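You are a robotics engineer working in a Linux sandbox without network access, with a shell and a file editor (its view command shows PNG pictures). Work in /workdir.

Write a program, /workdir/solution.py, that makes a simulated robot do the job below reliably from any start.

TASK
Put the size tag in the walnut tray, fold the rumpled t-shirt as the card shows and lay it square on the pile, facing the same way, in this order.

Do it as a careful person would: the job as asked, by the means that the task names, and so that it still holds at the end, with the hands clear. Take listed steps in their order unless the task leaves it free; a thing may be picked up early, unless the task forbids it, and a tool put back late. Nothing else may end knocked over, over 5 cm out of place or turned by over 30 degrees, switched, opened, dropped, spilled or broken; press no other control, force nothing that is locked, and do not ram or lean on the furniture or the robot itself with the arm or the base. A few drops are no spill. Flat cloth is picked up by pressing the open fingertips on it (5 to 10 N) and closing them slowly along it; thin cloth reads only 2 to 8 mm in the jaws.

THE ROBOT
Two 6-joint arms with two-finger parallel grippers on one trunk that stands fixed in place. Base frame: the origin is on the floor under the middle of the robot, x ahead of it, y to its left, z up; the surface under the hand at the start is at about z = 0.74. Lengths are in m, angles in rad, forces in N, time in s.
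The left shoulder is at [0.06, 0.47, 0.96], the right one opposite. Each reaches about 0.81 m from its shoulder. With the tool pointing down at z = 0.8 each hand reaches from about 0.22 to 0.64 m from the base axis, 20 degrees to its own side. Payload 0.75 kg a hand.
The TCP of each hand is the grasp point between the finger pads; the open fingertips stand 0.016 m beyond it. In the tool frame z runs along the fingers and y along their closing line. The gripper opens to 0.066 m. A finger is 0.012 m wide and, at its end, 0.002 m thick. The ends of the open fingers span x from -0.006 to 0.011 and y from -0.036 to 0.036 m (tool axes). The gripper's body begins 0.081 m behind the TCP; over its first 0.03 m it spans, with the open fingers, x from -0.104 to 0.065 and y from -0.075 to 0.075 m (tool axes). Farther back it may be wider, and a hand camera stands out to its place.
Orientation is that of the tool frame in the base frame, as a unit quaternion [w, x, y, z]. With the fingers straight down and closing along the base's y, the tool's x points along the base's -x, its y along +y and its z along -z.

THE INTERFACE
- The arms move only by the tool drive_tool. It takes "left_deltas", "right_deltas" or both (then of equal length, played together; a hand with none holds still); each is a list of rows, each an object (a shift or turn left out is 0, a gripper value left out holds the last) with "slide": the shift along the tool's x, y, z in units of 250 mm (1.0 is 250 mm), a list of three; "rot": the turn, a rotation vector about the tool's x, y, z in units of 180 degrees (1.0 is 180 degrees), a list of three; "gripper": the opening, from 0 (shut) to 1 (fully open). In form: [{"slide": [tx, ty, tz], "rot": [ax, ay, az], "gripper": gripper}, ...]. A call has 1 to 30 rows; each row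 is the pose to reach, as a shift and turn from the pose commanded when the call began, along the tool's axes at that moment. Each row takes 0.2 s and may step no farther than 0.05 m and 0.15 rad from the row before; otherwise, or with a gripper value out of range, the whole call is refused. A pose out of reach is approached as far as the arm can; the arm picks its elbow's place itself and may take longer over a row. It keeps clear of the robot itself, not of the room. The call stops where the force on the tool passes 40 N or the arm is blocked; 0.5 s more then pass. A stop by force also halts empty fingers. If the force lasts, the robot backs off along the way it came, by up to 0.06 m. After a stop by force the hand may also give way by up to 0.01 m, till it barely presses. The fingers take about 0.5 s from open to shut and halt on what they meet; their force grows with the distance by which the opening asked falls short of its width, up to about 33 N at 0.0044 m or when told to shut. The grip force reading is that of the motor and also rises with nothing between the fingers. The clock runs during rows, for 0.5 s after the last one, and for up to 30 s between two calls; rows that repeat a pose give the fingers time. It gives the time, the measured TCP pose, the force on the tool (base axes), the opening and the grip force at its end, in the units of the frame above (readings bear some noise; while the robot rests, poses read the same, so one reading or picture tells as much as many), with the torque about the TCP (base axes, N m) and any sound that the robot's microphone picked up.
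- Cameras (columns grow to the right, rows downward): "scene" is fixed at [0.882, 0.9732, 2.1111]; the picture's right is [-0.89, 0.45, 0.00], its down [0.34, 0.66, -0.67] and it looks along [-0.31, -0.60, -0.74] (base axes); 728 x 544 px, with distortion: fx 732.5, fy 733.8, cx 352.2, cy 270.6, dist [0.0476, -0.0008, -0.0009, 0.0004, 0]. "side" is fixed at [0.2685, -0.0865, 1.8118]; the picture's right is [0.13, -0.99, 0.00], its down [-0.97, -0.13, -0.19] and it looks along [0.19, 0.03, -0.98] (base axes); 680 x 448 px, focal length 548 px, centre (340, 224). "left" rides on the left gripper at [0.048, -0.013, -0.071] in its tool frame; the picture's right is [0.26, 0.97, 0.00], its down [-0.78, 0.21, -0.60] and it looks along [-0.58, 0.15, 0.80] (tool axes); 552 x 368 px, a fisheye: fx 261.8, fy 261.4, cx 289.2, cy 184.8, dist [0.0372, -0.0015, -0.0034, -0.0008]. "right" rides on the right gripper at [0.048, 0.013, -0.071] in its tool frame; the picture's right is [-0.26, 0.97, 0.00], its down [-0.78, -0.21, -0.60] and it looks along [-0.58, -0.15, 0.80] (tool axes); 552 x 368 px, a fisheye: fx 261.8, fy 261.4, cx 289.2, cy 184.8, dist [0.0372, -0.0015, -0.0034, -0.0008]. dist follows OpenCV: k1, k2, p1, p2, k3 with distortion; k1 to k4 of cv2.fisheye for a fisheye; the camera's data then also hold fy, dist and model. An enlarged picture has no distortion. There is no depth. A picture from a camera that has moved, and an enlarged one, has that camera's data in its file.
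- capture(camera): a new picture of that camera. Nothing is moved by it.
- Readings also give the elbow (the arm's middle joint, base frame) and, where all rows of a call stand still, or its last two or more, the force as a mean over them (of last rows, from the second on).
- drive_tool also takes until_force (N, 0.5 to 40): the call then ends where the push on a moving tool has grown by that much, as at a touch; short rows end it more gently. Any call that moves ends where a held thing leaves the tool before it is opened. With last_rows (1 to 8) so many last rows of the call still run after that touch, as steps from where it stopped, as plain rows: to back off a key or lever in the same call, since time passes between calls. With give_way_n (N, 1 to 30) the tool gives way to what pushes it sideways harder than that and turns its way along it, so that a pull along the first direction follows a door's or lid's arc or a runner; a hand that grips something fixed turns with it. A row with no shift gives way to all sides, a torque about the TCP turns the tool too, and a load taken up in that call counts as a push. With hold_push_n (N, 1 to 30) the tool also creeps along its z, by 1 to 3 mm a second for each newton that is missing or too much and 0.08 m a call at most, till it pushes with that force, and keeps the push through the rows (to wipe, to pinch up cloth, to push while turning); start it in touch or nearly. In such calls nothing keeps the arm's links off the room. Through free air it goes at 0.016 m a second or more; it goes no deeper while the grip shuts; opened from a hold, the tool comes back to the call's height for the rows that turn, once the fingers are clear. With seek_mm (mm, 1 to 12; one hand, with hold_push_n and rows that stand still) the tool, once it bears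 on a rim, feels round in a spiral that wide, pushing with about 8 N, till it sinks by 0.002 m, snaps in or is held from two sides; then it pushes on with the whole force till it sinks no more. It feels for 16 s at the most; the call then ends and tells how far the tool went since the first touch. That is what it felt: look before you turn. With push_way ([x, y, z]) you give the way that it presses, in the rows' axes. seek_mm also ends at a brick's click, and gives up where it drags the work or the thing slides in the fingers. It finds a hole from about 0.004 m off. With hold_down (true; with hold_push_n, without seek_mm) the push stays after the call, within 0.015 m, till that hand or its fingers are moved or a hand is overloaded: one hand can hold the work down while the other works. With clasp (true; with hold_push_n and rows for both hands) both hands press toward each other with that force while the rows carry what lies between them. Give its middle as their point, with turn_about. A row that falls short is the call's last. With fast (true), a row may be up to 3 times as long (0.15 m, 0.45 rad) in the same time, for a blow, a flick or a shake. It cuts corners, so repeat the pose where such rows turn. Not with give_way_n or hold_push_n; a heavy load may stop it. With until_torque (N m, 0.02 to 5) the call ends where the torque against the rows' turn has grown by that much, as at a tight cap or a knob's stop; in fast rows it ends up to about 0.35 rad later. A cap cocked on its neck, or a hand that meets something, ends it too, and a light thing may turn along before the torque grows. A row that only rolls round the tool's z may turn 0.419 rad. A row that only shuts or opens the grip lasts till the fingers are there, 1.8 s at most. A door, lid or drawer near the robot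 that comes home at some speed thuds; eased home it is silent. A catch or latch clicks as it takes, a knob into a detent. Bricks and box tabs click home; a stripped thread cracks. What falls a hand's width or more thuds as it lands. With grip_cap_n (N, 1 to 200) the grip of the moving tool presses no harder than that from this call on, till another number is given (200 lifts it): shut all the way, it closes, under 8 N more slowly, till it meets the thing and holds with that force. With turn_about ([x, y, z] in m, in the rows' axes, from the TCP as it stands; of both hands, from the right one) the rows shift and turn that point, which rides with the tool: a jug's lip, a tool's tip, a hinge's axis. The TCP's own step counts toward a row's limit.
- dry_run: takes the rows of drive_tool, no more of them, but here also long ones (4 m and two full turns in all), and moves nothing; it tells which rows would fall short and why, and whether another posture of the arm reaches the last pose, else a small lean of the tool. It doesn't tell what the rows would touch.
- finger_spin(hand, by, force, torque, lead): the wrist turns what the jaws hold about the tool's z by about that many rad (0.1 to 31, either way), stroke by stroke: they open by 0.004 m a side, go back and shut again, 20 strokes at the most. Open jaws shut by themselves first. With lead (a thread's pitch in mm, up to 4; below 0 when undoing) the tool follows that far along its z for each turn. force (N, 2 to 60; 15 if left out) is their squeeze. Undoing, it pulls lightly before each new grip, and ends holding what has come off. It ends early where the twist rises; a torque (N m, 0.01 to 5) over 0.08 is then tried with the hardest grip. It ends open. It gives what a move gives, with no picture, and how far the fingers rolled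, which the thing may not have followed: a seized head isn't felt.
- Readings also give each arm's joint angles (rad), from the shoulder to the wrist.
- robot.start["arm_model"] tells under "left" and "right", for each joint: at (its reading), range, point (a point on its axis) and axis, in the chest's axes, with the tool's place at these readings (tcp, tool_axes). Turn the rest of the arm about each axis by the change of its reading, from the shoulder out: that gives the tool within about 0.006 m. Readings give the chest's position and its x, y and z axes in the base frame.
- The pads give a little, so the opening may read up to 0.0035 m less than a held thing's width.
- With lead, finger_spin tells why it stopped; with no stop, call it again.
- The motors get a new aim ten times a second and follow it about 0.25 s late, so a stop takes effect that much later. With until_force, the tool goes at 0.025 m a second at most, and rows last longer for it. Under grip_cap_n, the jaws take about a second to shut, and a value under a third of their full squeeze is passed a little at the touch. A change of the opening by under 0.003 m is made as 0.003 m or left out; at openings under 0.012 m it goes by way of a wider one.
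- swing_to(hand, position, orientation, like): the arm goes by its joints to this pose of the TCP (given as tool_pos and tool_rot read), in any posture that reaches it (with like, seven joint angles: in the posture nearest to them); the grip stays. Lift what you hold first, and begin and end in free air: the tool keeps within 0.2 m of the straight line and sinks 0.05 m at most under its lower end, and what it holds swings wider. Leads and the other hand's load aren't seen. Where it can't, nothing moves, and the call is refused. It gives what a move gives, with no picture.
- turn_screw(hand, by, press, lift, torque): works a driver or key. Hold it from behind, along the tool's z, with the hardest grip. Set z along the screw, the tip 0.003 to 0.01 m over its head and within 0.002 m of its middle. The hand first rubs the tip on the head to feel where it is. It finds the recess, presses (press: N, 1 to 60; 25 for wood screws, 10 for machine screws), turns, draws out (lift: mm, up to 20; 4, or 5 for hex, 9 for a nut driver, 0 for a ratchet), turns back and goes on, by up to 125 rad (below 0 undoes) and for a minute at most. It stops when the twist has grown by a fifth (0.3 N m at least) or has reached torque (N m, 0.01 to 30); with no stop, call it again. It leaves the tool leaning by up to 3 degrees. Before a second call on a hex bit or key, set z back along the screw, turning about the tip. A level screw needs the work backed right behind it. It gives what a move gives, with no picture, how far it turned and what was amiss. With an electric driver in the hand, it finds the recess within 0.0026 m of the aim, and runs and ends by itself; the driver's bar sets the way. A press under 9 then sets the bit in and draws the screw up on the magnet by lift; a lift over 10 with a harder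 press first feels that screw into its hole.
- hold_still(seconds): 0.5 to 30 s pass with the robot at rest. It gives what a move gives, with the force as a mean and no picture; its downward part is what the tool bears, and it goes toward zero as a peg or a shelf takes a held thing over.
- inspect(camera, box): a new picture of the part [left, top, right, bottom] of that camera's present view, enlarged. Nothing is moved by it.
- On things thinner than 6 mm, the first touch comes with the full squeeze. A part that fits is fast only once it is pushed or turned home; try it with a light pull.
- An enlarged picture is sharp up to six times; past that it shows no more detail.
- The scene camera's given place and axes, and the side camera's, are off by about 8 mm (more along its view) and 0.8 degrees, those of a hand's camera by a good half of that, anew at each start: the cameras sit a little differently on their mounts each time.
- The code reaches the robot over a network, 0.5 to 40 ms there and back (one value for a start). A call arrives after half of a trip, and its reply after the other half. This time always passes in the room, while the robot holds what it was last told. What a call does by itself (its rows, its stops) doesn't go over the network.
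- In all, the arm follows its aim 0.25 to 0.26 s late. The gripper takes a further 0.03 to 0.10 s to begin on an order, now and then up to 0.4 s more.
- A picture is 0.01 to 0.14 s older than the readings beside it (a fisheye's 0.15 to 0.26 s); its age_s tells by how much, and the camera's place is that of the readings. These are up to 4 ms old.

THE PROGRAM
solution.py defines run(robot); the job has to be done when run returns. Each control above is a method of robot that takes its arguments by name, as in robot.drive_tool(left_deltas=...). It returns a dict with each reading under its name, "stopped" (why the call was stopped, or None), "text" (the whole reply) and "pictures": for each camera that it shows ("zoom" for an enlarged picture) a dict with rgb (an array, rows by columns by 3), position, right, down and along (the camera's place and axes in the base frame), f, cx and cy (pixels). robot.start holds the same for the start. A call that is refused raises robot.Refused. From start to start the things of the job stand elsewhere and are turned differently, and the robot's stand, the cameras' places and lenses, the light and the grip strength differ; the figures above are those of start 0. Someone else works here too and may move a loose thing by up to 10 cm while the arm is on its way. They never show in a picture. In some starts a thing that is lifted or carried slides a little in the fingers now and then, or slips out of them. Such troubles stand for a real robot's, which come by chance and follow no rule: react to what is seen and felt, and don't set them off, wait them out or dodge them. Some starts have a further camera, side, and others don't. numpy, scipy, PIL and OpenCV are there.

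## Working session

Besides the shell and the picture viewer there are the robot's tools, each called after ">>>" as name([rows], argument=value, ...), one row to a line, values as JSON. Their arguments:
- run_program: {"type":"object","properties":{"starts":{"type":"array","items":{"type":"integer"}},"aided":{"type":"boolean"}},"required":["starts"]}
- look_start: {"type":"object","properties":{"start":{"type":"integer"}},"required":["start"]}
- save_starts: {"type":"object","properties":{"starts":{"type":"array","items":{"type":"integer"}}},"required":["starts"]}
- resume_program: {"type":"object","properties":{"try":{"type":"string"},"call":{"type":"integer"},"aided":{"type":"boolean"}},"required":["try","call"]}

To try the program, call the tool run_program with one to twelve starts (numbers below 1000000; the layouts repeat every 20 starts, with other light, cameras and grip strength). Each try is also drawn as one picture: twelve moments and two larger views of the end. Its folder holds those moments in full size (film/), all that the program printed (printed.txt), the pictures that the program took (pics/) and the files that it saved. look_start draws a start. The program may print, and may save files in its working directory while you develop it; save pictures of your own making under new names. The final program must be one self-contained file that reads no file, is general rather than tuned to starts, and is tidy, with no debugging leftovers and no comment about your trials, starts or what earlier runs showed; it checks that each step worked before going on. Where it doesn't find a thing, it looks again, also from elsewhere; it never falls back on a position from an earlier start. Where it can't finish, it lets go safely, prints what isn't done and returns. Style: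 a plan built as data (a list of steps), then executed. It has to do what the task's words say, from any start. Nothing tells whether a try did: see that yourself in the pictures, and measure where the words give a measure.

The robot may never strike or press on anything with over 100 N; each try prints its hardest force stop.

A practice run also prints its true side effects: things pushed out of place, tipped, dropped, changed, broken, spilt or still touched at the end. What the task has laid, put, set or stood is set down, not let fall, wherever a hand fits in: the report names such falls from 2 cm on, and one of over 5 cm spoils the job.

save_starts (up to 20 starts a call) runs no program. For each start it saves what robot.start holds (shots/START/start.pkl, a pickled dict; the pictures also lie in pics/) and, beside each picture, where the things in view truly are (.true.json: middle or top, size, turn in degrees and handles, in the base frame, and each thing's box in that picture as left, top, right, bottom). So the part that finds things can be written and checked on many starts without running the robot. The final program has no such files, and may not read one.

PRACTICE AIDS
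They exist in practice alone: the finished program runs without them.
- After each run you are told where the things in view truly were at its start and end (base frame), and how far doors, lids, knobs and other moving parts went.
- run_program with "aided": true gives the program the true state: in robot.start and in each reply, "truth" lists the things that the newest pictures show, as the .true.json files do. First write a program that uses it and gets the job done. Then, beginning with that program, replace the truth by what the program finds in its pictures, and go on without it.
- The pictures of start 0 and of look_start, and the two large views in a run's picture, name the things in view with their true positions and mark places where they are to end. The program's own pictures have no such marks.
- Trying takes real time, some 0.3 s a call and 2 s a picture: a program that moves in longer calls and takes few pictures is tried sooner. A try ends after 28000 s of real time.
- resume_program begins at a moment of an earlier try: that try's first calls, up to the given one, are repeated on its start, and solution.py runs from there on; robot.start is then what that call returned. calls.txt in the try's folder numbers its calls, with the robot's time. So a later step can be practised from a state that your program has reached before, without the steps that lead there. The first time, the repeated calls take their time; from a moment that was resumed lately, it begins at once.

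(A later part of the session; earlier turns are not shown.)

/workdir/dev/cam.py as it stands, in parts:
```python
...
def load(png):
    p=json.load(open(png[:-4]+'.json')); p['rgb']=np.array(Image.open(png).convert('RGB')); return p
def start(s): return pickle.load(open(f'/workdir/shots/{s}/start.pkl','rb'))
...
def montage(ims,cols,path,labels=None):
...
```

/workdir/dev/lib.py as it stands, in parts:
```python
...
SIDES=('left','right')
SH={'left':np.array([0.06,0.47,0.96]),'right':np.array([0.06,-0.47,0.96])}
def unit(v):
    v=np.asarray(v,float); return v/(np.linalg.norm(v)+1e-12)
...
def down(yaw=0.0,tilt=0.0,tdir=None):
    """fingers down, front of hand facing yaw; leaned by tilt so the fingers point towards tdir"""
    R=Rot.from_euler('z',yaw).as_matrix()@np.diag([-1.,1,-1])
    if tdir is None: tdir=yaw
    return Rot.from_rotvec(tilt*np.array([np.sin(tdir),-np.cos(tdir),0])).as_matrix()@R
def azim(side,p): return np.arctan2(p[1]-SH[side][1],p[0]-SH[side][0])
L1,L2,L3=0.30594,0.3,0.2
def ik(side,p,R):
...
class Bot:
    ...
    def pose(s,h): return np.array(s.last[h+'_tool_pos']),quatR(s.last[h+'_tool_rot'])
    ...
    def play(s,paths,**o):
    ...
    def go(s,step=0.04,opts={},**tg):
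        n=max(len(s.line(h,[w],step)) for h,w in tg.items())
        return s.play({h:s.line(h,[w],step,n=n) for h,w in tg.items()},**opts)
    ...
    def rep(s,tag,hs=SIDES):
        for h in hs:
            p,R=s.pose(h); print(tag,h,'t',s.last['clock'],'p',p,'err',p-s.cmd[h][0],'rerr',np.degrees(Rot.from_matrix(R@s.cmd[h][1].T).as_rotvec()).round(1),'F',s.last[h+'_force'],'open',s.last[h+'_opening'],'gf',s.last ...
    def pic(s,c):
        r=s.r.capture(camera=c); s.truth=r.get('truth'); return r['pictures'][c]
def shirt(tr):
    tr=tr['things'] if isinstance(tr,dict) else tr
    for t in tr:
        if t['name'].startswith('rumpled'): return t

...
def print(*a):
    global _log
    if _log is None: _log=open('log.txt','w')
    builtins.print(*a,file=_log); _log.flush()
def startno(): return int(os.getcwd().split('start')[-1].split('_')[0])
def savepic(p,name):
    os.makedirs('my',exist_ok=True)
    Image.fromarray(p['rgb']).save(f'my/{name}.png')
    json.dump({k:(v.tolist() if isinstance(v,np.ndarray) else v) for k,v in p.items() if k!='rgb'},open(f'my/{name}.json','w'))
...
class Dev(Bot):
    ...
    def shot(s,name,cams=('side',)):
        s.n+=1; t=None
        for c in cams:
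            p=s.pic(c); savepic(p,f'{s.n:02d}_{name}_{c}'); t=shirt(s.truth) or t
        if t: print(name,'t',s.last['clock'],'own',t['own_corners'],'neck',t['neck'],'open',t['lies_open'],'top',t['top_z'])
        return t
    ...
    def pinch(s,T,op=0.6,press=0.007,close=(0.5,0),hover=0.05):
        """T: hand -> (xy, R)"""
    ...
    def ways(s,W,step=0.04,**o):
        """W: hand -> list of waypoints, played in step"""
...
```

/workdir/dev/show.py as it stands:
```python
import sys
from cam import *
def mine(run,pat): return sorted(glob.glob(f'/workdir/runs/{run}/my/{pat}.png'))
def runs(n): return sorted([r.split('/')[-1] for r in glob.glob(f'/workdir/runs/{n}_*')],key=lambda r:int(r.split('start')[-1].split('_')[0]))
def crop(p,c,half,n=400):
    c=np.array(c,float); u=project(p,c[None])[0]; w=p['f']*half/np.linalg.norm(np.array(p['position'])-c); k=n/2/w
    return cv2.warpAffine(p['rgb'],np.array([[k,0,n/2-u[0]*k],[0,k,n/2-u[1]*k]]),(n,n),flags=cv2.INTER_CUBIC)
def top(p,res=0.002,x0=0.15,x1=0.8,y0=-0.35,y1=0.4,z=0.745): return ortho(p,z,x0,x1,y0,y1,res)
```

>>> run_program(starts=[0,7,27,47], aided=true)

```text
start 0: the program ran to its end; ended at 44 s after 21 calls; force stops 0; side effects: none; picture: runs/006_start0/film.png
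truly, at the start (base frame, m): size tag middle [0.476, -0.416, 0.791], turned -61.0 degrees; walnut tray top [0.371, 0.249, 0.745], turned -74.0 degrees; rumpled green t-shirt middle [0.363, 0.039, 0.773], its own corners (two of the hem, then the upper outer ends) [[0.317, -0.043, 0.742], [0.282, 0.13, 0.745], [0.353, 0.107, 0.741], [0.368, 0.018, 0.741]], the middle of its top edge [0.375, 0.106, 0.742], 18% lying open; folded green t-shirt middle [0.501, -0.411, 0.771], turned -66.0 degrees; folded green t-shirt middle [0.508, -0.404, 0.75], turned -68.0 degrees; walnut tray middle [0.371, 0.249, 0.751], turned -74.0 degrees
truly, at the end (base frame, m): size tag middle [0.476, -0.416, 0.791], turned -61.0 degrees; walnut tray top [0.371, 0.249, 0.745], turned -74.0 degrees; rumpled green t-shirt middle [0.458, 0.004, 0.747], its own corners (two of the hem, then the upper outer ends) [[0.248, -0.13, 0.754], [0.248, 0.15, 0.758], [0.563, 0.214, 0.747], [0.563, -0.149, 0.771]], the middle of its top edge [0.652, 0.009, 0.75], 82% lying open; folded green t-shirt middle [0.501, -0.411, 0.771], turned -66.0 degrees; walnut tray middle [0.371, 0.249, 0.751], turned -74.0 degrees; folded green t-shirt middle [0.508, -0.404, 0.75], turned -68.0 degrees

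start 7: the program ran to its end; ended at 45 s after 21 calls; force stops 0; side effects: none; picture: runs/006_start7/film.png
truly, at the start (base frame, m): size tag middle [0.484, -0.407, 0.791], turned -59.0 degrees; walnut tray top [0.416, 0.365, 0.745], turned -57.0 degrees; rumpled green t-shirt middle [0.49, 0.068, 0.773], its own corners (two of the hem, then the upper outer ends) [[0.425, -0.001, 0.742], [0.433, 0.175, 0.745], [0.496, 0.136, 0.741], [0.489, 0.046, 0.741]], the middle of its top edge [0.518, 0.129, 0.742], 18% lying open; folded green t-shirt middle [0.509, -0.4, 0.771], turned -63.0 degrees; folded green t-shirt middle [0.515, -0.396, 0.75], turned -66.0 degrees; walnut tray middle [0.416, 0.365, 0.751], turned -57.0 degrees
truly, at the end (base frame, m): size tag middle [0.484, -0.407, 0.791], turned -59.0 degrees; walnut tray top [0.416, 0.365, 0.745], turned -57.0 degrees; rumpled green t-shirt middle [0.313, -0.083, 0.756], its own corners (two of the hem, then the upper outer ends) [[0.245, -0.128, 0.748], [0.231, 0.142, 0.754], [0.232, -0.193, 0.752], [0.413, -0.102, 0.77]], the middle of its top edge [0.413, -0.214, 0.749], 41% lying open; walnut tray middle [0.416, 0.365, 0.751], turned -57.0 degrees; folded green t-shirt middle [0.509, -0.4, 0.771], turned -63.0 degrees; folded green t-shirt middle [0.515, -0.396, 0.75], turned -66.0 degrees

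start 27: the program ran to its end; ended at 41 s after 21 calls; force stops 0; side effects: none; picture: runs/006_start27/film.png
truly, at the start (base frame, m): size tag middle [0.484, -0.407, 0.791], turned -59.0 degrees; walnut tray top [0.416, 0.365, 0.745], turned -57.0 degrees; rumpled green t-shirt middle [0.49, 0.068, 0.773], its own corners (two of the hem, then the upper outer ends) [[0.425, -0.001, 0.742], [0.433, 0.175, 0.745], [0.496, 0.136, 0.741], [0.489, 0.046, 0.741]], the middle of its top edge [0.518, 0.129, 0.742], 18% lying open; folded green t-shirt middle [0.509, -0.4, 0.771], turned -63.0 degrees; folded green t-shirt middle [0.515, -0.396, 0.75], turned -66.0 degrees; walnut tray middle [0.416, 0.365, 0.751], turned -57.0 degrees; folding card middle [0.745, 0.013, 0.873], turned -102.0 degrees
truly, at the end (base frame, m): size tag middle [0.484, -0.407, 0.791], turned -59.0 degrees; walnut tray top [0.416, 0.365, 0.745], turned -57.0 degrees; rumpled green t-shirt middle [0.387, -0.05, 0.746], its own corners (two of the hem, then the upper outer ends) [[0.54, 0.151, 0.742], [0.237, 0.143, 0.75], [0.308, -0.165, 0.752], [0.605, -0.079, 0.744]], the middle of its top edge [0.409, -0.225, 0.742], 79% lying open; walnut tray middle [0.416, 0.365, 0.751], turned -57.0 degrees; folded green t-shirt middle [0.509, -0.4, 0.771], turned -63.0 degrees; folded green t-shirt middle [0.515, -0.396, 0.75], turned -66.0 degrees

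start 47: the program ran to its end; ended at 44 s after 21 calls; force stops 0; side effects: none; picture: runs/006_start47/film.png
truly, at the start (base frame, m): size tag middle [0.484, -0.407, 0.791], turned -59.0 degrees; walnut tray top [0.416, 0.366, 0.745], turned -57.0 degrees; rumpled green t-shirt middle [0.49, 0.068, 0.773], its own corners (two of the hem, then the upper outer ends) [[0.425, -0.001, 0.742], [0.433, 0.176, 0.745], [0.496, 0.136, 0.741], [0.489, 0.047, 0.741]], the middle of its top edge [0.518, 0.129, 0.742], 18% lying open; folded green t-shirt middle [0.509, -0.4, 0.771], turned -63.0 degrees; folded green t-shirt middle [0.515, -0.395, 0.75], turned -66.0 degrees; walnut tray middle [0.416, 0.366, 0.751], turned -57.0 degrees
truly, at the end (base frame, m): size tag middle [0.484, -0.407, 0.791], turned -59.0 degrees; walnut tray top [0.416, 0.366, 0.745], turned -57.0 degrees; rumpled green t-shirt middle [0.355, -0.082, 0.753], its own corners (two of the hem, then the upper outer ends) [[0.238, -0.145, 0.774], [0.241, 0.136, 0.754], [0.282, -0.177, 0.76], [0.561, -0.153, 0.743]], the middle of its top edge [0.398, -0.177, 0.742], 42% lying open; walnut tray middle [0.416, 0.366, 0.751], turned -57.0 degrees; folded green t-shirt middle [0.509, -0.4, 0.771], turned -63.0 degrees; folded green t-shirt middle [0.515, -0.395, 0.75], turned -66.0 degrees
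```

```bash
cd /workdir/dev; cut -c1-200 ../runs/006_start7/log.txt; grep -h -E "^pr|^pi|flat|note|stop" ../runs/006_start{0,27,47}/log.txt | cut -c1-200; python3 -c "
from show import *
ims=[]
for r in runs('006'):
    ims+=[top(load(mine(r,'*cone_side')[0])),crop(load(mine(r,'*hang2_scene')[0]),[0.45,0,1.05],0.35,325),top(load(mine(r,'*flat_side')[0])),crop(load(mine(r,'*flat_scene')[0]),[0.45,0,0.74],0.33,325)]
montage(ims,4,'../v/a.png')
"
```

```text
press left t 4.7 p [0.4391 0.162  0.7562] err [ 0.0016 -0.005   0.0065] rerr [-0.5 -0.1  0.2] F [-1.3, 0.8, 9.8] open 0.0401 gf 0.0
pinch left t 10.6 p [0.4396 0.159  0.7569] err [ 0.0021 -0.008   0.0072] rerr [-1.1 -0.5  0.2] F [2.0, -1.2, 9.7] open 0.0037 gf 8.8
cone t 18.1 own [[0.417, -0.016, 0.771], [0.398, 0.24, 0.86], [0.372, -0.087, 0.776], [0.415, 0.018, 0.741]] neck [0.338, -0.09, 0.742] open 0.29 top 0.869
press right t 23.7 p [ 0.4133 -0.0019  0.7664] err [0.0053 0.0073 0.0167] rerr [ 1.6 -1.1 -0.1] F [3.9, 4.7, 13.9] open 0.0398 gf 0.0
pinch right t 30.1 p [0.4082 0.0013 0.7655] err [0.0002 0.0105 0.0158] rerr [ 1.6 -1.   0.4] F [-0.5, 1.0, 10.7] open 0.0061 gf 14.0
hang2 left t 34.9 p [0.4534 0.1323 1.234 ] err [ 0.0034 -0.0027 -0.016 ] rerr [ 0.8  1.7 -0.1] F [-0.3, -0.2, -1.7] open 0.0031 gf 7.4
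hang2 right t 34.9 p [ 0.4505 -0.1326  1.2353] err [ 0.0005  0.0024 -0.0147] rerr [-1.1  1.6 -0.1] F [-1.0, 0.6, -3.5] open 0.0051 gf 31.9
hang2 t 34.9 own [[0.461, -0.121, 1.223], [0.456, 0.132, 1.225], [0.44, -0.175, 1.183], [0.516, -0.138, 1.074]] neck [0.432, -0.161, 1.014] open 0.18 top 1.25
laid left t 40.6 p [0.2408 0.1312 0.7719] err [ 0.0008 -0.0038  0.0069] rerr [-0.9 -0.4  0.2] F [2.5, -2.1, 2.5] open 0.0031 gf 6.8
laid right t 40.6 p [ 0.2448 -0.1297  0.7701] err [0.0048 0.0053 0.0051] rerr [ 1.  -0.8 -0.6] F [2.0, 2.8, 3.1] open 0.0048 gf 31.6
flat t 44.5 own [[0.245, -0.128, 0.748], [0.231, 0.142, 0.754], [0.232, -0.193, 0.752], [0.413, -0.102, 0.77]] neck [0.413, -0.214, 0.749] open 0.41 top 0.8
end 313.28278279304504
press left t 4.8 p [0.2905 0.1193 0.7578] err [ 0.002  -0.0055  0.0081] rerr [-0.7 -0.3 -0.1] F [-0.3, 1.5, 10.8] open 0.04 gf 0.1
pinch left t 10.8 p [0.2918 0.1186 0.758 ] err [ 0.0033 -0.0062  0.0083] rerr [-1.1 -0.6  0.3] F [0.2, -0.3, 10.7] open 0.0029 gf 9.8
press right t 24.1 p [0.485  0.0363 0.7659] err [0.0073 0.004  0.0158] rerr [ 1.2 -1.1 -0.3] F [3.2, 2.3, 10.1] open 0.0398 gf 0.0
pinch right t 30.1 p [0.4813 0.0384 0.7639] err [0.0036 0.0061 0.0138] rerr [ 0.9 -0.7 -0.2] F [-5.3, -6.3, 9.0] open 0.0023 gf 11.0
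flat t 43.7 own [[0.248, -0.13, 0.754], [0.248, 0.15, 0.758], [0.563, 0.214, 0.747], [0.563, -0.149, 0.771]] neck [0.652, 0.009, 0.75] open 0.82 top 0.771
press left t 4.5 p [0.4388 0.1623 0.7567] err [ 0.0019 -0.0056  0.007 ] rerr [-0.8 -0.2  0.1] F [1.0, -2.4, 3.3] open 0.0402 gf 0.1
pinch left t 5.9 p [0.4388 0.1603 0.7572] err [ 0.0019 -0.0076  0.0075] rerr [-1.  -0.7 -0.1] F [-0.1, -1.6, 7.6] open 0.0027 gf 33.1
press right t 19.2 p [0.4595 0.0311 0.7671] err [0.0065 0.0028 0.0171] rerr [ 1.1 -1.  -0.1] F [-7.5, -9.2, 11.1] open 0.04 gf 0.0
pinch right t 21.1 p [0.4571 0.0342 0.7645] err [0.0041 0.0059 0.0145] rerr [ 1.3 -1.1 -0. ] F [1.9, 3.9, 10.5] open 0.0046 gf 22.1
flat t 40.7 own [[0.54, 0.151, 0.742], [0.237, 0.143, 0.75], [0.308, -0.165, 0.752], [0.605, -0.079, 0.744]] neck [0.409, -0.225, 0.742] open 0.79 top 0.779
press left t 4.7 p [0.4392 0.1634 0.7563] err [ 0.0024 -0.0048  0.0066] rerr [-0.7 -0.3 -0. ] F [-0.2, -0.7, 6.8] open 0.04 gf 0.2
pinch left t 15.2 p [0.4379 0.1602 0.7569] err [ 0.0011 -0.008   0.0072] rerr [-1.3 -0.4  0.1] F [2.3, -2.8, 9.6] open 0.0043 gf 8.0
press right t 28.1 p [ 0.4297 -0.0165  0.7661] err [0.0054 0.0072 0.0164] rerr [ 1.3 -0.9 -0.3] F [0.6, 1.6, 9.9] open 0.04 gf 0.0
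pinch right t 29.6 p [ 0.4241 -0.0109  0.7652] err [-0.0002  0.0128  0.0155] rerr [ 1.7 -1.2  0.1] F [3.1, 5.5, 11.1] open 0.004 gf 26.2
flat t 43.2 own [[0.238, -0.145, 0.774], [0.241, 0.136, 0.754], [0.282, -0.177, 0.76], [0.561, -0.153, 0.743]] neck [0.398, -0.177, 0.742] open 0.42 top 0.79
```

View /workdir/v/a.png

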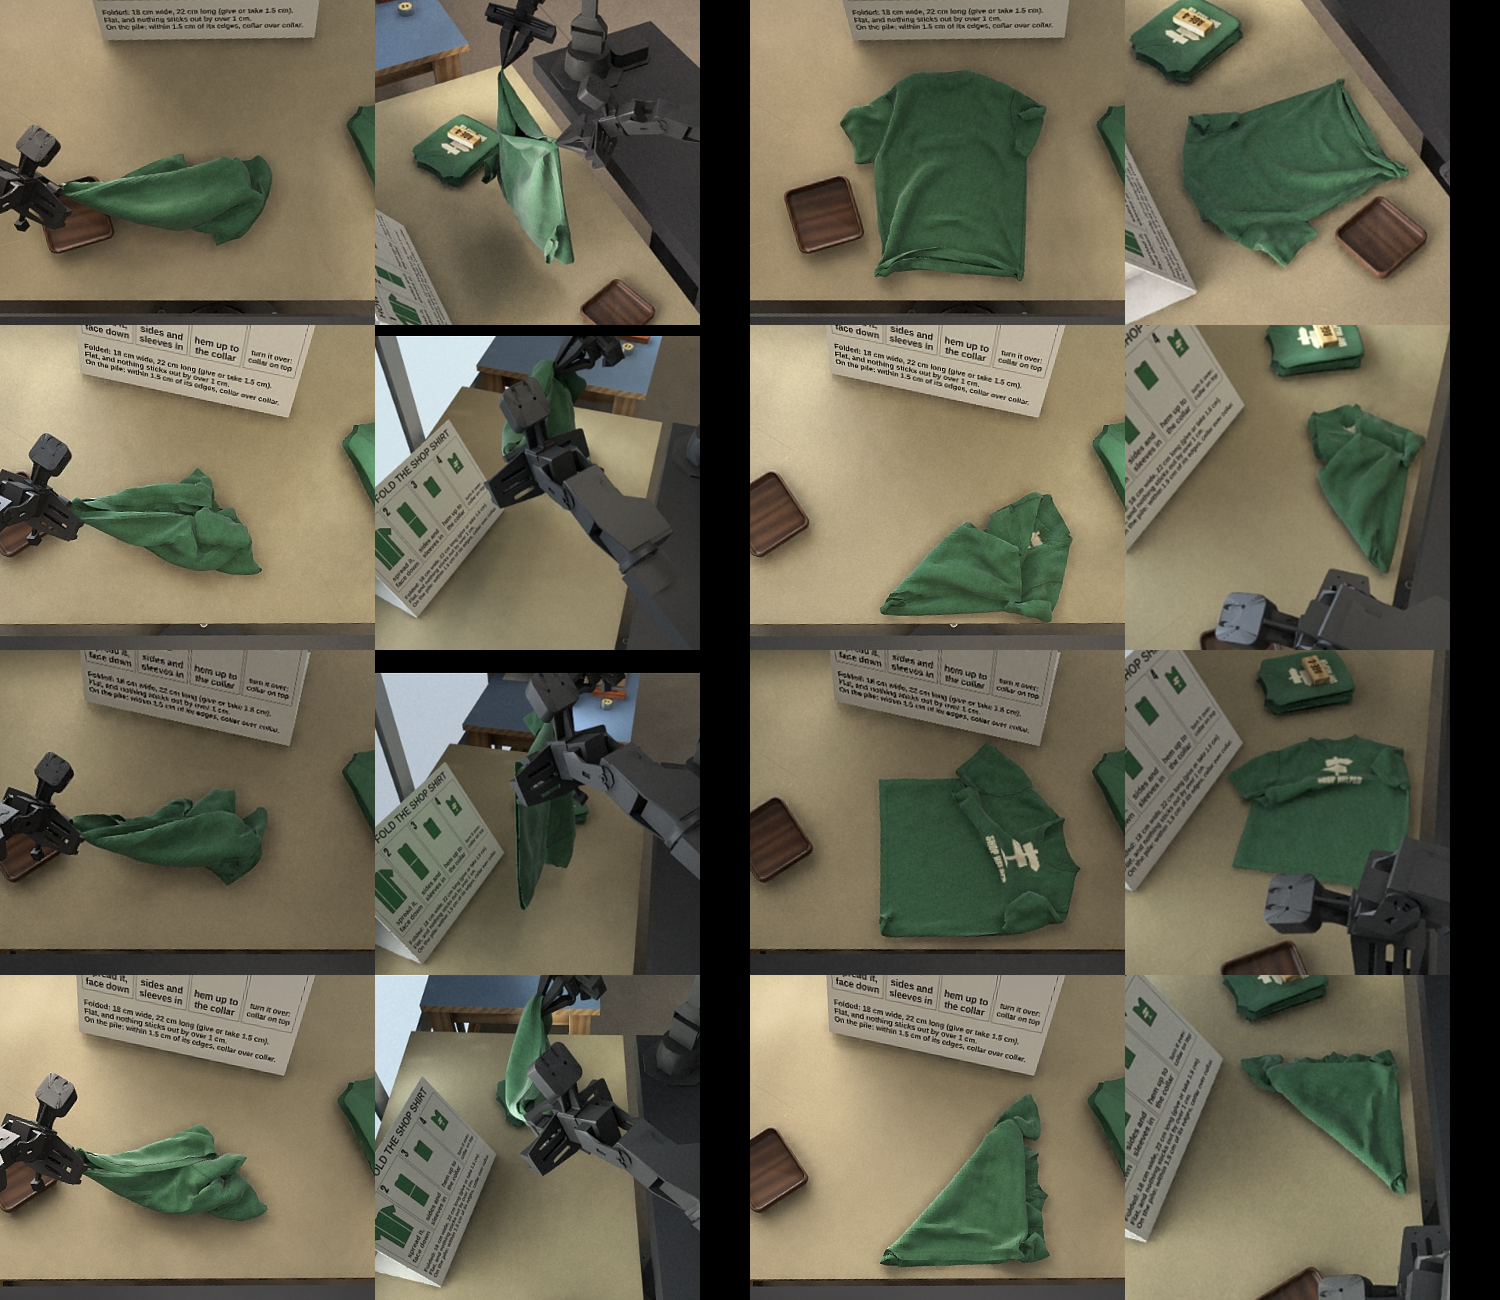

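```bash
cd /workdir/dev; python3 -c "
from show import *
ims=[]
for r in ['006_start0','006_start27']:
    p=load(mine(r,'zoom')[0]); res=0.0008
    im=top(p,res,0.2,0.72,-0.28,0.28).copy()
    for x in np.arange(0.2,0.72,0.05):
        for y in np.arange(-0.25,0.28,0.05): cv2.circle(im,(int((0.28-y)/res),int((0.72-x)/res)),1,(255,0,0),-1)
    ims.append(im)
montage(ims,2,'../v/a.png')
"; cat ../runs/006_start0/calls.txt | tr '\n' ';'
```

```text
1 2.2 s drive_tool;2 3.7 s drive_tool;3 4.8 s drive_tool;4 10.8 s drive_tool;5 17.3 s drive_tool;6 18.2 s drive_tool;7 18.3 s capture;8 21.4 s drive_tool;9 22.9 s drive_tool;10 24.1 s drive_tool;11 30.1 s drive_tool;12 31.2 s drive_tool;13 34.3 s drive_tool;14 34.4 s capture;15 34.6 s capture;16 39.8 s drive_tool;17 40.8 s drive_tool;18 43.7 s drive_tool;19 43.7 s capture;20 44.0 s capture;21 44.3 s inspect;
```

View /workdir/v/a.png

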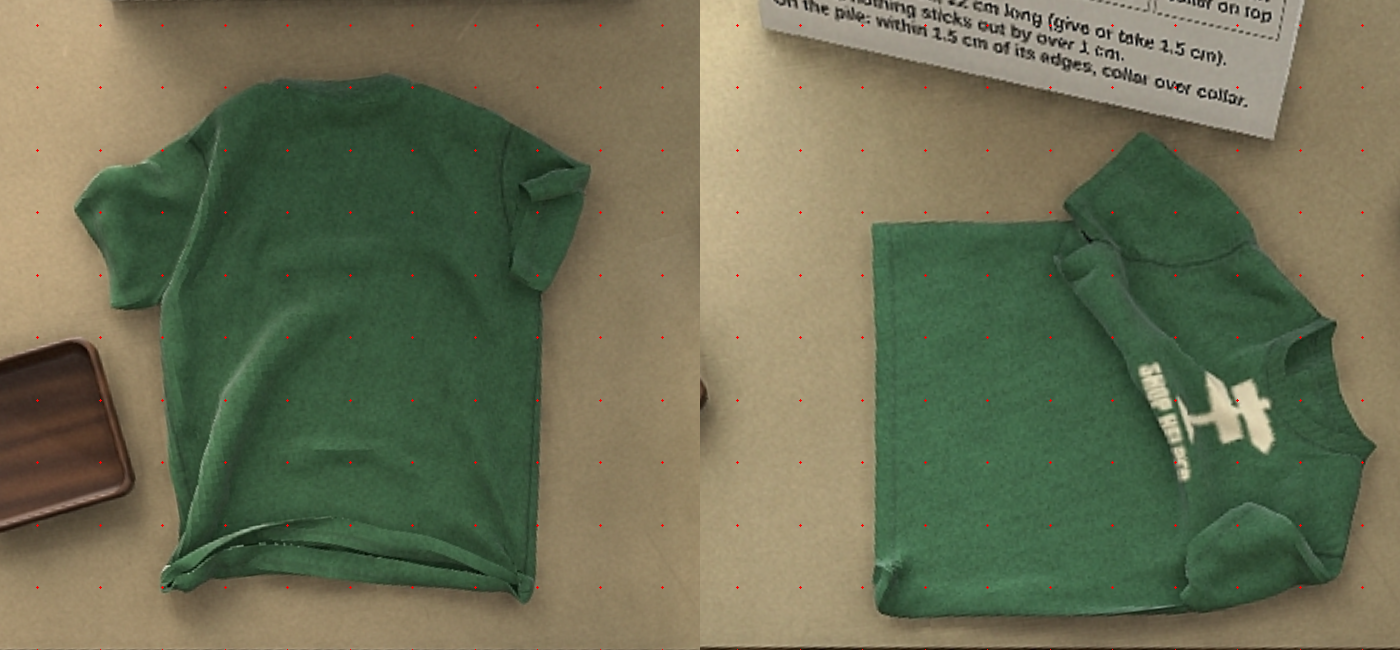

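```bash
cd /workdir/dev; cat >> lib.py <<'EOF'
S={'left':1,'right':-1}
def facing(h,p,yaw,lo=0.15):
    """closing axis across yaw; lean along yaw just enough to reach"""
    a=azim(h,p); yaw=a+((yaw-a+np.pi/2)%np.pi-np.pi/2)
    for t in np.arange(lo,0.86,0.05):
        R=down(yaw,t); q=ik(h,p,R)
        if q is not None and q[1]<1.15 and np.linalg.norm(np.asarray(p)-R[:,2]*L3-SH[h])<0.595: return R
    if abs(yaw-a)<0.11: return down(a,0.85)
    return facing(h,p,yaw+0.1*np.sign(a-yaw),lo)
def ang(v): return np.arctan2(v[1],v[0])
def lay(b,xh,y0,w,endyaw=0.8,endtilt=0.6):
    b.ways({h:[([xh+0.38,y0+S[h]*w,1.22],down(-0.5*S[h],1.15)),([xh+0.38,y0+S[h]*w,1.15],down(-0.5*S[h],1.05)),([xh+0.3,y0+S[h]*w,1.02],down(-0.6*S[h],0.7)),([xh+0.10,y0+S[h]*w,0.82],down(-endyaw*S[h],endtilt)),([xh+0.04,y0+S[h]*w,0.765],down(-endyaw*S[h],endtilt)),([xh,y0+S[h]*w,0.755],None)] for h in SIDES}); b.rep('laid')
    b.play({h:[(*b.cmd[h],0.4)] for h in SIDES})
    b.ways({h:[(b.cmd[h][0]-b.cmd[h][1][:,2]*0.04+[0,0,0.01],None),(b.cmd[h][0]-b.cmd[h][1][:,2]*0.04+[0,0,0.1],None),([0.28,S[h]*0.42,1.05],down(0,0))] for h in SIDES})
EOF
cat > ../solution.py <<'EOF'
import sys; sys.path.insert(0,'/workdir/dev')
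from lib import *
def run(robot):
    b=Dev(robot); T0=time.time(); K=startno()
    t=shirt(robot.start['truth']); oc=np.array(t['own_corners']); c=np.array(t['centre'])
    u=unit((oc[1]-oc[0])*[1,1,0]); v=np.array([-u[1],u[0],0])
    tip=oc[0]-0.0351*u-0.0123*v; depth=[0.010,0.016,0.022][K//20%3]
    PR=tip+depth*u; PL=oc[1]+0.012*unit((c-oc[1])*[1,1,0]); PR[2]=PL[2]=0.756
    T={'left':(PL,facing('left',PL,ang(c-oc[1]))),'right':(PR,facing('right',PR,ang(u)))}
    b.go(**{h:([*T[h][0][:2],0.9],T[h][1]) for h in T})
    b.pinch(T,op=0.6,close=(0,))
    for h in SIDES: savepic(b.pic(h),'grip_'+h)
    w=0.12
    b.ways({h:[([*T[h][0][:2],0.85],None),([0.42,S[h]*w*0.9,1.0],down(-0.7*S[h],0.5)),([0.45,S[h]*w,1.23],down(-0.7*S[h],1.1))] for h in SIDES}); b.rep('hang')
    b.shot('hang',('side',))
    for w in (0.13,0.14,0.15,0.16):
        b.go(**{h:([0.45,S[h]*w,1.23],None) for h in SIDES}); b.rep(f'w{w}'); b.shot('w',('side',))
        if b.pose('left')[0][1]-b.pose('right')[0][1]<2*w-0.015: break
    b.shot('hang2',('scene',))
    lay(b,0.25,0,w-0.005)
    b.shot('flat',('side','scene'))
    print('end',time.time()-T0)
EOF
```

```text
(no output)
```

>>> run_program(starts=[0,20,40,13,33,53], aided=true)

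```text
start 0: the program ran to its end; ended at 25 s after 22 calls; force stops 1, the hardest at 40 N; side effects: none; picture: runs/007_start0/film.png
truly, at the start (base frame, m): size tag middle [0.476, -0.416, 0.791], turned -61.0 degrees; walnut tray top [0.371, 0.249, 0.745], turned -74.0 degrees; rumpled green t-shirt middle [0.363, 0.039, 0.773], its own corners (two of the hem, then the upper outer ends) [[0.317, -0.043, 0.742], [0.282, 0.13, 0.745], [0.353, 0.107, 0.741], [0.368, 0.018, 0.741]], the middle of its top edge [0.375, 0.106, 0.742], 18% lying open; folded green t-shirt middle [0.501, -0.411, 0.771], turned -66.0 degrees; folded green t-shirt middle [0.508, -0.404, 0.75], turned -68.0 degrees; walnut tray middle [0.371, 0.249, 0.751], turned -74.0 degrees
truly, at the end (base frame, m): size tag middle [0.476, -0.416, 0.791], turned -61.0 degrees; walnut tray top [0.371, 0.249, 0.745], turned -74.0 degrees; rumpled green t-shirt middle [0.582, 0.165, 0.764], its own corners (two of the hem, then the upper outer ends) [[0.627, 0.174, 0.782], [0.35, 0.154, 0.751], [0.664, 0.171, 0.745], [0.522, 0.194, 0.742]], the middle of its top edge [0.706, 0.093, 0.742], 27% lying open; folded green t-shirt middle [0.501, -0.411, 0.771], turned -66.0 degrees; folded green t-shirt middle [0.508, -0.404, 0.75], turned -68.0 degrees; walnut tray middle [0.371, 0.249, 0.751], turned -74.0 degrees

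start 20: the program ran to its end; ended at 27 s after 22 calls; force stops 0; side effects: none; picture: runs/007_start20/film.png
truly, at the start (base frame, m): size tag middle [0.476, -0.416, 0.791], turned -61.0 degrees; walnut tray top [0.371, 0.249, 0.745], turned -74.0 degrees; rumpled green t-shirt middle [0.363, 0.039, 0.773], its own corners (two of the hem, then the upper outer ends) [[0.317, -0.043, 0.742], [0.282, 0.13, 0.745], [0.353, 0.107, 0.741], [0.368, 0.018, 0.741]], the middle of its top edge [0.375, 0.106, 0.742], 18% lying open; walnut tray middle [0.371, 0.249, 0.751], turned -74.0 degrees; folded green t-shirt middle [0.501, -0.411, 0.771], turned -66.0 degrees; folded green t-shirt middle [0.508, -0.404, 0.75], turned -68.0 degrees
truly, at the end (base frame, m): size tag middle [0.476, -0.416, 0.791], turned -61.0 degrees; walnut tray top [0.371, 0.249, 0.745], turned -74.0 degrees; rumpled green t-shirt middle [0.487, -0.033, 0.75], its own corners (two of the hem, then the upper outer ends) [[0.36, -0.155, 0.741], [0.334, 0.14, 0.742], [0.61, 0.156, 0.753], [0.548, -0.176, 0.744]], the middle of its top edge [0.662, -0.07, 0.742], 65% lying open; folded green t-shirt middle [0.501, -0.411, 0.771], turned -66.0 degrees; folded green t-shirt middle [0.508, -0.404, 0.75], turned -68.0 degrees; walnut tray middle [0.371, 0.249, 0.751], turned -74.0 degrees

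start 40: the program ran to its end; ended at 31 s after 22 calls; force stops 0; side effects: none; picture: runs/007_start40/film.png
truly, at the start (base frame, m): size tag middle [0.476, -0.416, 0.791], turned -61.0 degrees; walnut tray top [0.371, 0.249, 0.745], turned -74.0 degrees; rumpled green t-shirt middle [0.363, 0.039, 0.773], its own corners (two of the hem, then the upper outer ends) [[0.317, -0.043, 0.742], [0.282, 0.13, 0.745], [0.353, 0.107, 0.741], [0.368, 0.018, 0.741]], the middle of its top edge [0.375, 0.106, 0.742], 18% lying open; walnut tray middle [0.371, 0.249, 0.751], turned -74.0 degrees; folded green t-shirt middle [0.501, -0.411, 0.771], turned -66.0 degrees
truly, at the end (base frame, m): size tag middle [0.476, -0.416, 0.791], turned -61.0 degrees; walnut tray top [0.371, 0.249, 0.745], turned -74.0 degrees; rumpled green t-shirt middle [0.492, -0.037, 0.75], its own corners (two of the hem, then the upper outer ends) [[0.325, -0.132, 0.741], [0.334, 0.142, 0.741], [0.617, 0.16, 0.751], [0.524, -0.15, 0.741]], the middle of its top edge [0.66, -0.082, 0.742], 67% lying open; folded green t-shirt middle [0.501, -0.411, 0.771], turned -66.0 degrees; folded green t-shirt middle [0.508, -0.404, 0.75], turned -68.0 degrees; walnut tray middle [0.371, 0.249, 0.751], turned -74.0 degrees

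start 13: the program ran to its end; ended at 30 s after 22 calls; force stops 0; side effects: none; picture: runs/007_start13/film.png
truly, at the start (base frame, m): size tag middle [0.394, -0.37, 0.791], turned -67.0 degrees; walnut tray top [0.341, 0.335, 0.745], turned -58.0 degrees; rumpled green t-shirt middle [0.482, 0.085, 0.773], its own corners (two of the hem, then the upper outer ends) [[0.461, -0.008, 0.742], [0.379, 0.149, 0.745], [0.454, 0.147, 0.741], [0.493, 0.066, 0.741]], the middle of its top edge [0.476, 0.152, 0.742], 18% lying open; folded green t-shirt middle [0.419, -0.367, 0.771], turned -72.0 degrees; walnut tray middle [0.341, 0.335, 0.751], turned -58.0 degrees; folded green t-shirt middle [0.428, -0.357, 0.75], turned -74.0 degrees
truly, at the end (base frame, m): size tag middle [0.394, -0.37, 0.791], turned -67.0 degrees; walnut tray top [0.341, 0.335, 0.745], turned -58.0 degrees; rumpled green t-shirt middle [0.463, -0.009, 0.749], its own corners (two of the hem, then the upper outer ends) [[0.346, -0.131, 0.742], [0.325, 0.142, 0.742], [0.523, 0.157, 0.741], [0.55, -0.217, 0.748]], the middle of its top edge [0.634, -0.007, 0.742], 68% lying open; folded green t-shirt middle [0.419, -0.367, 0.771], turned -72.0 degrees; folded green t-shirt middle [0.428, -0.357, 0.75], turned -74.0 degrees; walnut tray middle [0.341, 0.335, 0.751], turned -58.0 degrees

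start 33: the program ran to its end; ended at 31 s after 22 calls; force stops 0; side effects: none; picture: runs/007_start33/film.png
truly, at the start (base frame, m): size tag middle [0.394, -0.37, 0.791], turned -67.0 degrees; walnut tray top [0.341, 0.335, 0.745], turned -58.0 degrees; rumpled green t-shirt middle [0.482, 0.085, 0.773], its own corners (two of the hem, then the upper outer ends) [[0.461, -0.008, 0.742], [0.379, 0.149, 0.745], [0.454, 0.147, 0.741], [0.493, 0.066, 0.741]], the middle of its top edge [0.476, 0.152, 0.742], 18% lying open; walnut tray middle [0.341, 0.335, 0.751], turned -58.0 degrees; folded green t-shirt middle [0.419, -0.367, 0.771], turned -72.0 degrees; folded green t-shirt middle [0.428, -0.357, 0.75], turned -74.0 degrees
truly, at the end (base frame, m): size tag middle [0.394, -0.37, 0.791], turned -67.0 degrees; walnut tray top [0.341, 0.335, 0.745], turned -58.0 degrees; rumpled green t-shirt middle [0.461, -0.012, 0.748], its own corners (two of the hem, then the upper outer ends) [[0.35, -0.146, 0.742], [0.307, 0.132, 0.745], [0.526, 0.152, 0.741], [0.568, -0.221, 0.748]], the middle of its top edge [0.632, -0.001, 0.742], 71% lying open; folded green t-shirt middle [0.419, -0.367, 0.771], turned -72.0 degrees; folded green t-shirt middle [0.428, -0.357, 0.75], turned -74.0 degrees; walnut tray middle [0.341, 0.335, 0.751], turned -58.0 degrees

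start 53: the program ran to its end; ended at 30 s after 22 calls; force stops 0; side effects: none; picture: runs/007_start53/film.png
truly, at the start (base frame, m): size tag middle [0.394, -0.37, 0.791], turned -67.0 degrees; walnut tray top [0.34, 0.335, 0.745], turned -58.0 degrees; rumpled green t-shirt middle [0.482, 0.085, 0.773], its own corners (two of the hem, then the upper outer ends) [[0.461, -0.007, 0.742], [0.379, 0.149, 0.745], [0.454, 0.147, 0.741], [0.493, 0.066, 0.741]], the middle of its top edge [0.476, 0.152, 0.742], 18% lying open; walnut tray middle [0.34, 0.335, 0.751], turned -58.0 degrees; folded green t-shirt middle [0.419, -0.367, 0.771], turned -72.0 degrees; folded green t-shirt middle [0.428, -0.356, 0.75], turned -74.0 degrees
truly, at the end (base frame, m): size tag middle [0.394, -0.37, 0.791], turned -67.0 degrees; walnut tray top [0.34, 0.335, 0.745], turned -58.0 degrees; rumpled green t-shirt middle [0.474, -0.05, 0.753], its own corners (two of the hem, then the upper outer ends) [[0.308, -0.151, 0.742], [0.326, 0.107, 0.741], [0.566, 0.149, 0.741], [0.513, -0.179, 0.741]], the middle of its top edge [0.635, -0.085, 0.742], 62% lying open; folded green t-shirt middle [0.419, -0.367, 0.771], turned -72.0 degrees; folded green t-shirt middle [0.428, -0.356, 0.75], turned -74.0 degrees; walnut tray middle [0.34, 0.335, 0.751], turned -58.0 degrees
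```

```bash
cd /workdir/dev; for k in 0 33; do cut -c1-150 ../runs/007_start$k/log.txt; done; grep -h -E "^pi|note|stop" ../runs/007_start{20,40,13,53}/log.txt | cut -c1-200; python3 -c "
from show import *
ims=[]
for r in runs('007'):
    ims+=[cv2.resize(load(mine(r,'grip_right')[0])['rgb'][:300,100:450],(350,300)),crop(load(mine(r,'*hang2_scene')[0]),[0.45,0,1.05],0.35,300),top(load(mine(r,'*flat_side')[0]),0.0022)]
montage(ims,6,'../v/a.png',[r[4:] for r in runs('007') for _ in range(3)])
"
```

```text
press left t 6.0 p [0.2904 0.119  0.7578] err [ 0.002  -0.006   0.0081] rerr [-0.9 -0.3 -0. ] F [-1.0, -0.2, 11.3] open 0.04 gf 0.1
press right t 6.0 p [ 0.3367 -0.0637  0.7616] err [0.0056 0.0033 0.0119] rerr [ 0.6 -1.  -0.2] F [0.2, -1.8, 13.8] open 0.0405 gf 1.4
  stopped: stopped in row 1 (right hand): the force on the tool passed its limit at 40 N (the readings are from after the stop); the commanded pose is
pinch left t 6.8 p [0.2894 0.1176 0.7584] err [0. 0. 0.] rerr [0. 0. 0.] F [0.2, 0.3, 3.0] open 0.002 gf 32.6
pinch right t 6.8 p [ 0.3376 -0.0624  0.7616] err [0. 0. 0.] rerr [0. 0. 0.] F [0.6, 1.2, 0.7] open 0.0311 gf 0.5
hang left t 11.3 p [0.4535 0.1207 1.2126] err [ 0.0035  0.0007 -0.0174] rerr [ 1.7  1.8 -0. ] F [0.3, 0.0, -3.3] open 0.002 gf 33.2
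hang right t 11.3 p [ 0.4515 -0.1228  1.2136] err [ 0.0015 -0.0028 -0.0164] rerr [-1.3  2.  -1.1] F [0.1, 1.7, -3.1] open 0.0313 gf 0.1
hang t 11.3 own [[0.474, 0.152, 0.916], [0.458, 0.126, 1.199], [0.468, 0.175, 0.887], [0.39, 0.044, 0.741]] neck [0.531, 0.143, 0.78] open 0.15 top 1.
w0.13 left t 12.3 p [0.4549 0.1294 1.2204] err [ 0.0049 -0.0006 -0.0096] rerr [0.9 0.8 0.1] F [5.7, -5.9, 2.9] open 0.002 gf 33.2
w0.13 right t 12.3 p [ 0.4529 -0.1312  1.2225] err [ 0.0029 -0.0012 -0.0075] rerr [-0.5  1.2 -1.1] F [5.6, 5.4, 3.5] open 0.0313 gf 0.1
w t 12.3 own [[0.491, 0.143, 0.922], [0.459, 0.134, 1.207], [0.504, 0.158, 0.878], [0.366, 0.108, 0.741]] neck [0.518, 0.094, 0.776] open 0.14 top 1.2
w0.14 left t 13.2 p [0.455  0.1393 1.2201] err [ 0.005  -0.0007 -0.0099] rerr [0.7 1.  0.1] F [5.7, -5.4, 3.7] open 0.002 gf 33.3
w0.14 right t 13.2 p [ 0.4524 -0.1418  1.2228] err [ 0.0024 -0.0018 -0.0072] rerr [-0.5  1.2 -1.2] F [5.6, 5.4, 4.1] open 0.0313 gf 0.0
w t 13.2 own [[0.489, 0.143, 0.922], [0.459, 0.144, 1.207], [0.501, 0.155, 0.877], [0.369, 0.138, 0.741]] neck [0.518, 0.083, 0.774] open 0.15 top 1.2
w0.15 left t 14.2 p [0.4544 0.1491 1.2205] err [ 0.0044 -0.0009 -0.0095] rerr [0.8 1.  0.3] F [5.6, -5.9, 2.9] open 0.002 gf 33.0
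w0.15 right t 14.2 p [ 0.4521 -0.1515  1.2228] err [ 0.0021 -0.0015 -0.0072] rerr [-0.4  1.3 -1.1] F [5.1, 4.7, 3.6] open 0.0313 gf 0.1
w t 14.2 own [[0.487, 0.155, 0.923], [0.458, 0.154, 1.207], [0.5, 0.165, 0.876], [0.369, 0.139, 0.741]] neck [0.527, 0.097, 0.774] open 0.15 top 1.221
w0.16 left t 15.1 p [0.4549 0.1594 1.2218] err [ 0.0049 -0.0006 -0.0082] rerr [0.6 0.8 0.1] F [5.0, -5.1, 3.5] open 0.002 gf 33.2
w0.16 right t 15.1 p [ 0.4526 -0.1616  1.224 ] err [ 0.0026 -0.0016 -0.006 ] rerr [-0.4  1.2 -1.1] F [5.0, 5.5, 4.3] open 0.0313 gf 0.0
w t 15.1 own [[0.485, 0.164, 0.925], [0.459, 0.164, 1.209], [0.497, 0.175, 0.878], [0.371, 0.146, 0.741]] neck [0.527, 0.107, 0.776] open 0.15 top 1.2
hang2 t 15.1 own [[0.487, 0.17, 0.925], [0.459, 0.164, 1.209], [0.5, 0.18, 0.878], [0.373, 0.154, 0.741]] neck [0.528, 0.12, 0.776] open 0.15 top 1.22
  note: ["left hand out of reach, approached as far as the arm can: row 20 (row 20: the arm can't take that pose from this posture; short by 0.025 m a
laid left t 20.9 p [0.3519 0.1553 0.8241] err [0.1019 0.0003 0.0691] rerr [-0.6  0.3  0.3] F [-0.7, -1.3, 1.7] open 0.002 gf 32.9
laid right t 20.9 p [ 0.3478 -0.1531  0.8255] err [0.0978 0.0019 0.0705] rerr [ 0.7  0.5 -1.5] F [-0.3, 0.0, 1.5] open 0.0313 gf 0.2
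flat t 25.1 own [[0.627, 0.174, 0.782], [0.35, 0.154, 0.751], [0.664, 0.171, 0.745], [0.522, 0.194, 0.742]] neck [0.706, 0.093, 0.742] open 0.27 top 0
end 151.9977204799652
press left t 6.6 p [0.3907 0.1397 0.7593] err [ 0.0028 -0.0055  0.0096] rerr [-0.9 -0.7  0.2] F [-1.1, 0.5, 7.8] open 0.0398 gf 0.1
press right t 6.6 p [ 0.4809 -0.0194  0.7571] err [0.0014 0.0006 0.0072] rerr [ 0.   0.2 -0. ] F [-7.2, -6.0, 6.2] open 0.0396 gf 0.1
pinch left t 12.1 p [0.3909 0.1392 0.7584] err [ 0.003  -0.006   0.0087] rerr [-1.  -0.8 -0.5] F [0.0, -1.3, 8.4] open 0.0035 gf 14.1
pinch right t 12.1 p [ 0.4835 -0.0187  0.7566] err [0.004  0.0013 0.0067] rerr [ 0.4 -0.4 -0.3] F [-3.7, -4.7, 6.9] open 0.0042 gf 33.3
hang left t 16.7 p [0.4506 0.1174 1.2159] err [ 0.0006 -0.0026 -0.0141] rerr [ 1.   1.7 -0.2] F [1.1, -0.7, -2.4] open 0.0029 gf 12.7
hang right t 16.7 p [ 0.4522 -0.118   1.2138] err [ 0.0022  0.002  -0.0162] rerr [-1.6  1.4  0. ] F [2.5, 1.5, -2.1] open 0.004 gf 32.7
hang t 16.7 own [[0.471, -0.099, 1.191], [0.446, 0.108, 1.201], [0.425, 0.047, 0.972], [0.511, -0.165, 0.962]] neck [0.492, 0.01, 0.879] open 0.15 top
w0.13 left t 17.7 p [0.4514 0.1271 1.2224] err [ 0.0014 -0.0029 -0.0076] rerr [ 0.5  1.2 -0. ] F [5.0, -4.6, 3.2] open 0.0029 gf 12.5
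w0.13 right t 17.7 p [ 0.4529 -0.1272  1.2212] err [ 0.0029  0.0028 -0.0088] rerr [-0.9  0.8  0.3] F [5.0, 6.2, 4.2] open 0.004 gf 32.6
w t 17.7 own [[0.471, -0.108, 1.199], [0.448, 0.117, 1.207], [0.438, 0.053, 0.976], [0.515, -0.17, 0.969]] neck [0.483, 0.005, 0.888] open 0.15 top 1.
w0.14 left t 18.8 p [0.4523 0.1369 1.2229] err [ 0.0023 -0.0031 -0.0071] rerr [ 0.4  1.1 -0.1] F [5.1, -4.9, 3.7] open 0.0029 gf 12.8
w0.14 right t 18.8 p [ 0.4531 -0.1374  1.2216] err [ 0.0031  0.0026 -0.0084] rerr [-0.8  0.6  0.2] F [5.8, 5.0, 3.3] open 0.004 gf 33.2
w t 18.8 own [[0.471, -0.116, 1.199], [0.449, 0.127, 1.207], [0.453, 0.058, 0.974], [0.505, -0.184, 0.969]] neck [0.48, 0.0, 0.889] open 0.14 top 1.23
w0.15 left t 19.8 p [0.4516 0.1471 1.2232] err [ 0.0016 -0.0029 -0.0068] rerr [ 0.4  1.  -0. ] F [5.3, -3.8, 2.8] open 0.0029 gf 12.3
w0.15 right t 19.8 p [ 0.4524 -0.1468  1.2229] err [ 0.0024  0.0032 -0.0071] rerr [-0.7  0.6  0.2] F [4.9, 4.9, 3.9] open 0.004 gf 33.1
w t 19.8 own [[0.472, -0.126, 1.2], [0.449, 0.138, 1.207], [0.433, 0.065, 0.975], [0.496, -0.193, 0.969]] neck [0.478, -0.005, 0.892] open 0.14 top 1.
w0.16 left t 20.8 p [0.4504 0.1564 1.2234] err [ 0.0004 -0.0036 -0.0066] rerr [ 0.4  0.9 -0.1] F [4.3, -3.9, 3.8] open 0.0029 gf 12.4
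w0.16 right t 20.8 p [ 0.452  -0.156   1.2232] err [ 0.002   0.004  -0.0068] rerr [-0.7  0.7  0.4] F [5.2, 6.1, 2.2] open 0.004 gf 33.0
w t 20.8 own [[0.474, -0.136, 1.2], [0.448, 0.145, 1.207], [0.405, 0.095, 0.975], [0.494, -0.2, 0.969]] neck [0.478, -0.008, 0.894] open 0.14 top 1.23
hang2 t 20.8 own [[0.474, -0.135, 1.2], [0.448, 0.145, 1.207], [0.394, 0.127, 0.975], [0.493, -0.197, 0.968]] neck [0.477, -0.008, 0.894] open 0.15 to
  note: ["left hand out of reach, approached as far as the arm can: row 20 (row 20: the arm can't take that pose from this posture; short by 0.025 m a
laid left t 26.5 p [0.3527 0.154  0.8242] err [ 0.1027 -0.001   0.0692] rerr [-0.6  0.3  0.3] F [-1.1, -1.1, 1.1] open 0.0024 gf 11.2
laid right t 26.5 p [ 0.3523 -0.1523  0.8241] err [0.1023 0.0027 0.0691] rerr [ 0.4  0.2 -0.1] F [-0.3, 1.0, 2.0] open 0.004 gf 33.3
flat t 30.6 own [[0.35, -0.146, 0.742], [0.307, 0.132, 0.745], [0.526, 0.152, 0.741], [0.568, -0.221, 0.748]] neck [0.632, -0.001, 0.742] open 0.71 to
end 210.3196632862091
pinch left t 8.5 p [0.2898 0.1171 0.7581] err [ 0.0019 -0.0085  0.0084] rerr [-1.2 -0.8 -0. ] F [-0.6, -1.3, 11.6] open 0.002 gf 33.4
pinch right t 8.5 p [ 0.3255 -0.0599  0.7605] err [-0.0028  0.001   0.0108] rerr [-0.2  0.4  0.1] F [-10.0, -11.7, 19.2] open 0.0041 gf 33.1
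  note: ["left hand out of reach, approached as far as the arm can: row 20 (row 20: the arm can't take that pose from this posture; short by 0.027 m and 0.0 rad)", "right hand out of reach, approached
pinch left t 11.9 p [0.2898 0.1195 0.7579] err [ 0.0031 -0.0052  0.0082] rerr [-0.9 -0.4  0.2] F [-1.4, 1.6, 10.6] open 0.0019 gf 25.2
pinch right t 11.9 p [ 0.3334 -0.0488  0.7628] err [0.0046 0.0076 0.0131] rerr [ 1.4 -0.9  0. ] F [-1.0, -1.1, 13.2] open 0.0061 gf 10.8
  note: ["left hand out of reach, approached as far as the arm can: row 20 (row 20: the arm can't take that pose from this posture; short by 0.024 m and 0.0 rad)", "right hand out of reach, approached
pinch left t 11.7 p [0.3892 0.1398 0.7589] err [ 0.003  -0.0062  0.0092] rerr [-0.7 -0.6 -0.1] F [-1.2, 1.3, 7.6] open 0.004 gf 9.8
pinch right t 11.7 p [ 0.4865 -0.0238  0.7565] err [ 0.0045 -0.0003  0.0065] rerr [ 0.3 -0.3 -0.3] F [2.5, -1.4, 6.7] open 0.0037 gf 33.4
  note: ["left hand out of reach, approached as far as the arm can: row 20 (row 20: the arm can't take that pose from this posture; short by 0.027 m and 0.0 rad)", "right hand out of reach, approached
pinch left t 11.7 p [0.3905 0.139  0.7589] err [ 0.0032 -0.0059  0.0092] rerr [-0.9 -0.9 -0.1] F [1.2, -0.8, 9.8] open 0.0041 gf 6.0
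pinch right t 11.7 p [ 0.478  -0.0091  0.76  ] err [0.0023 0.0045 0.0099] rerr [ 1.1 -0.2 -0.2] F [-3.5, -3.8, 7.3] open 0.0061 gf 9.6
  note: ["left hand out of reach, approached as far as the arm can: row 20 (row 20: the arm can't take that pose from this posture; short by 0.025 m and 0.0 rad)", "right hand out of reach, approached
```

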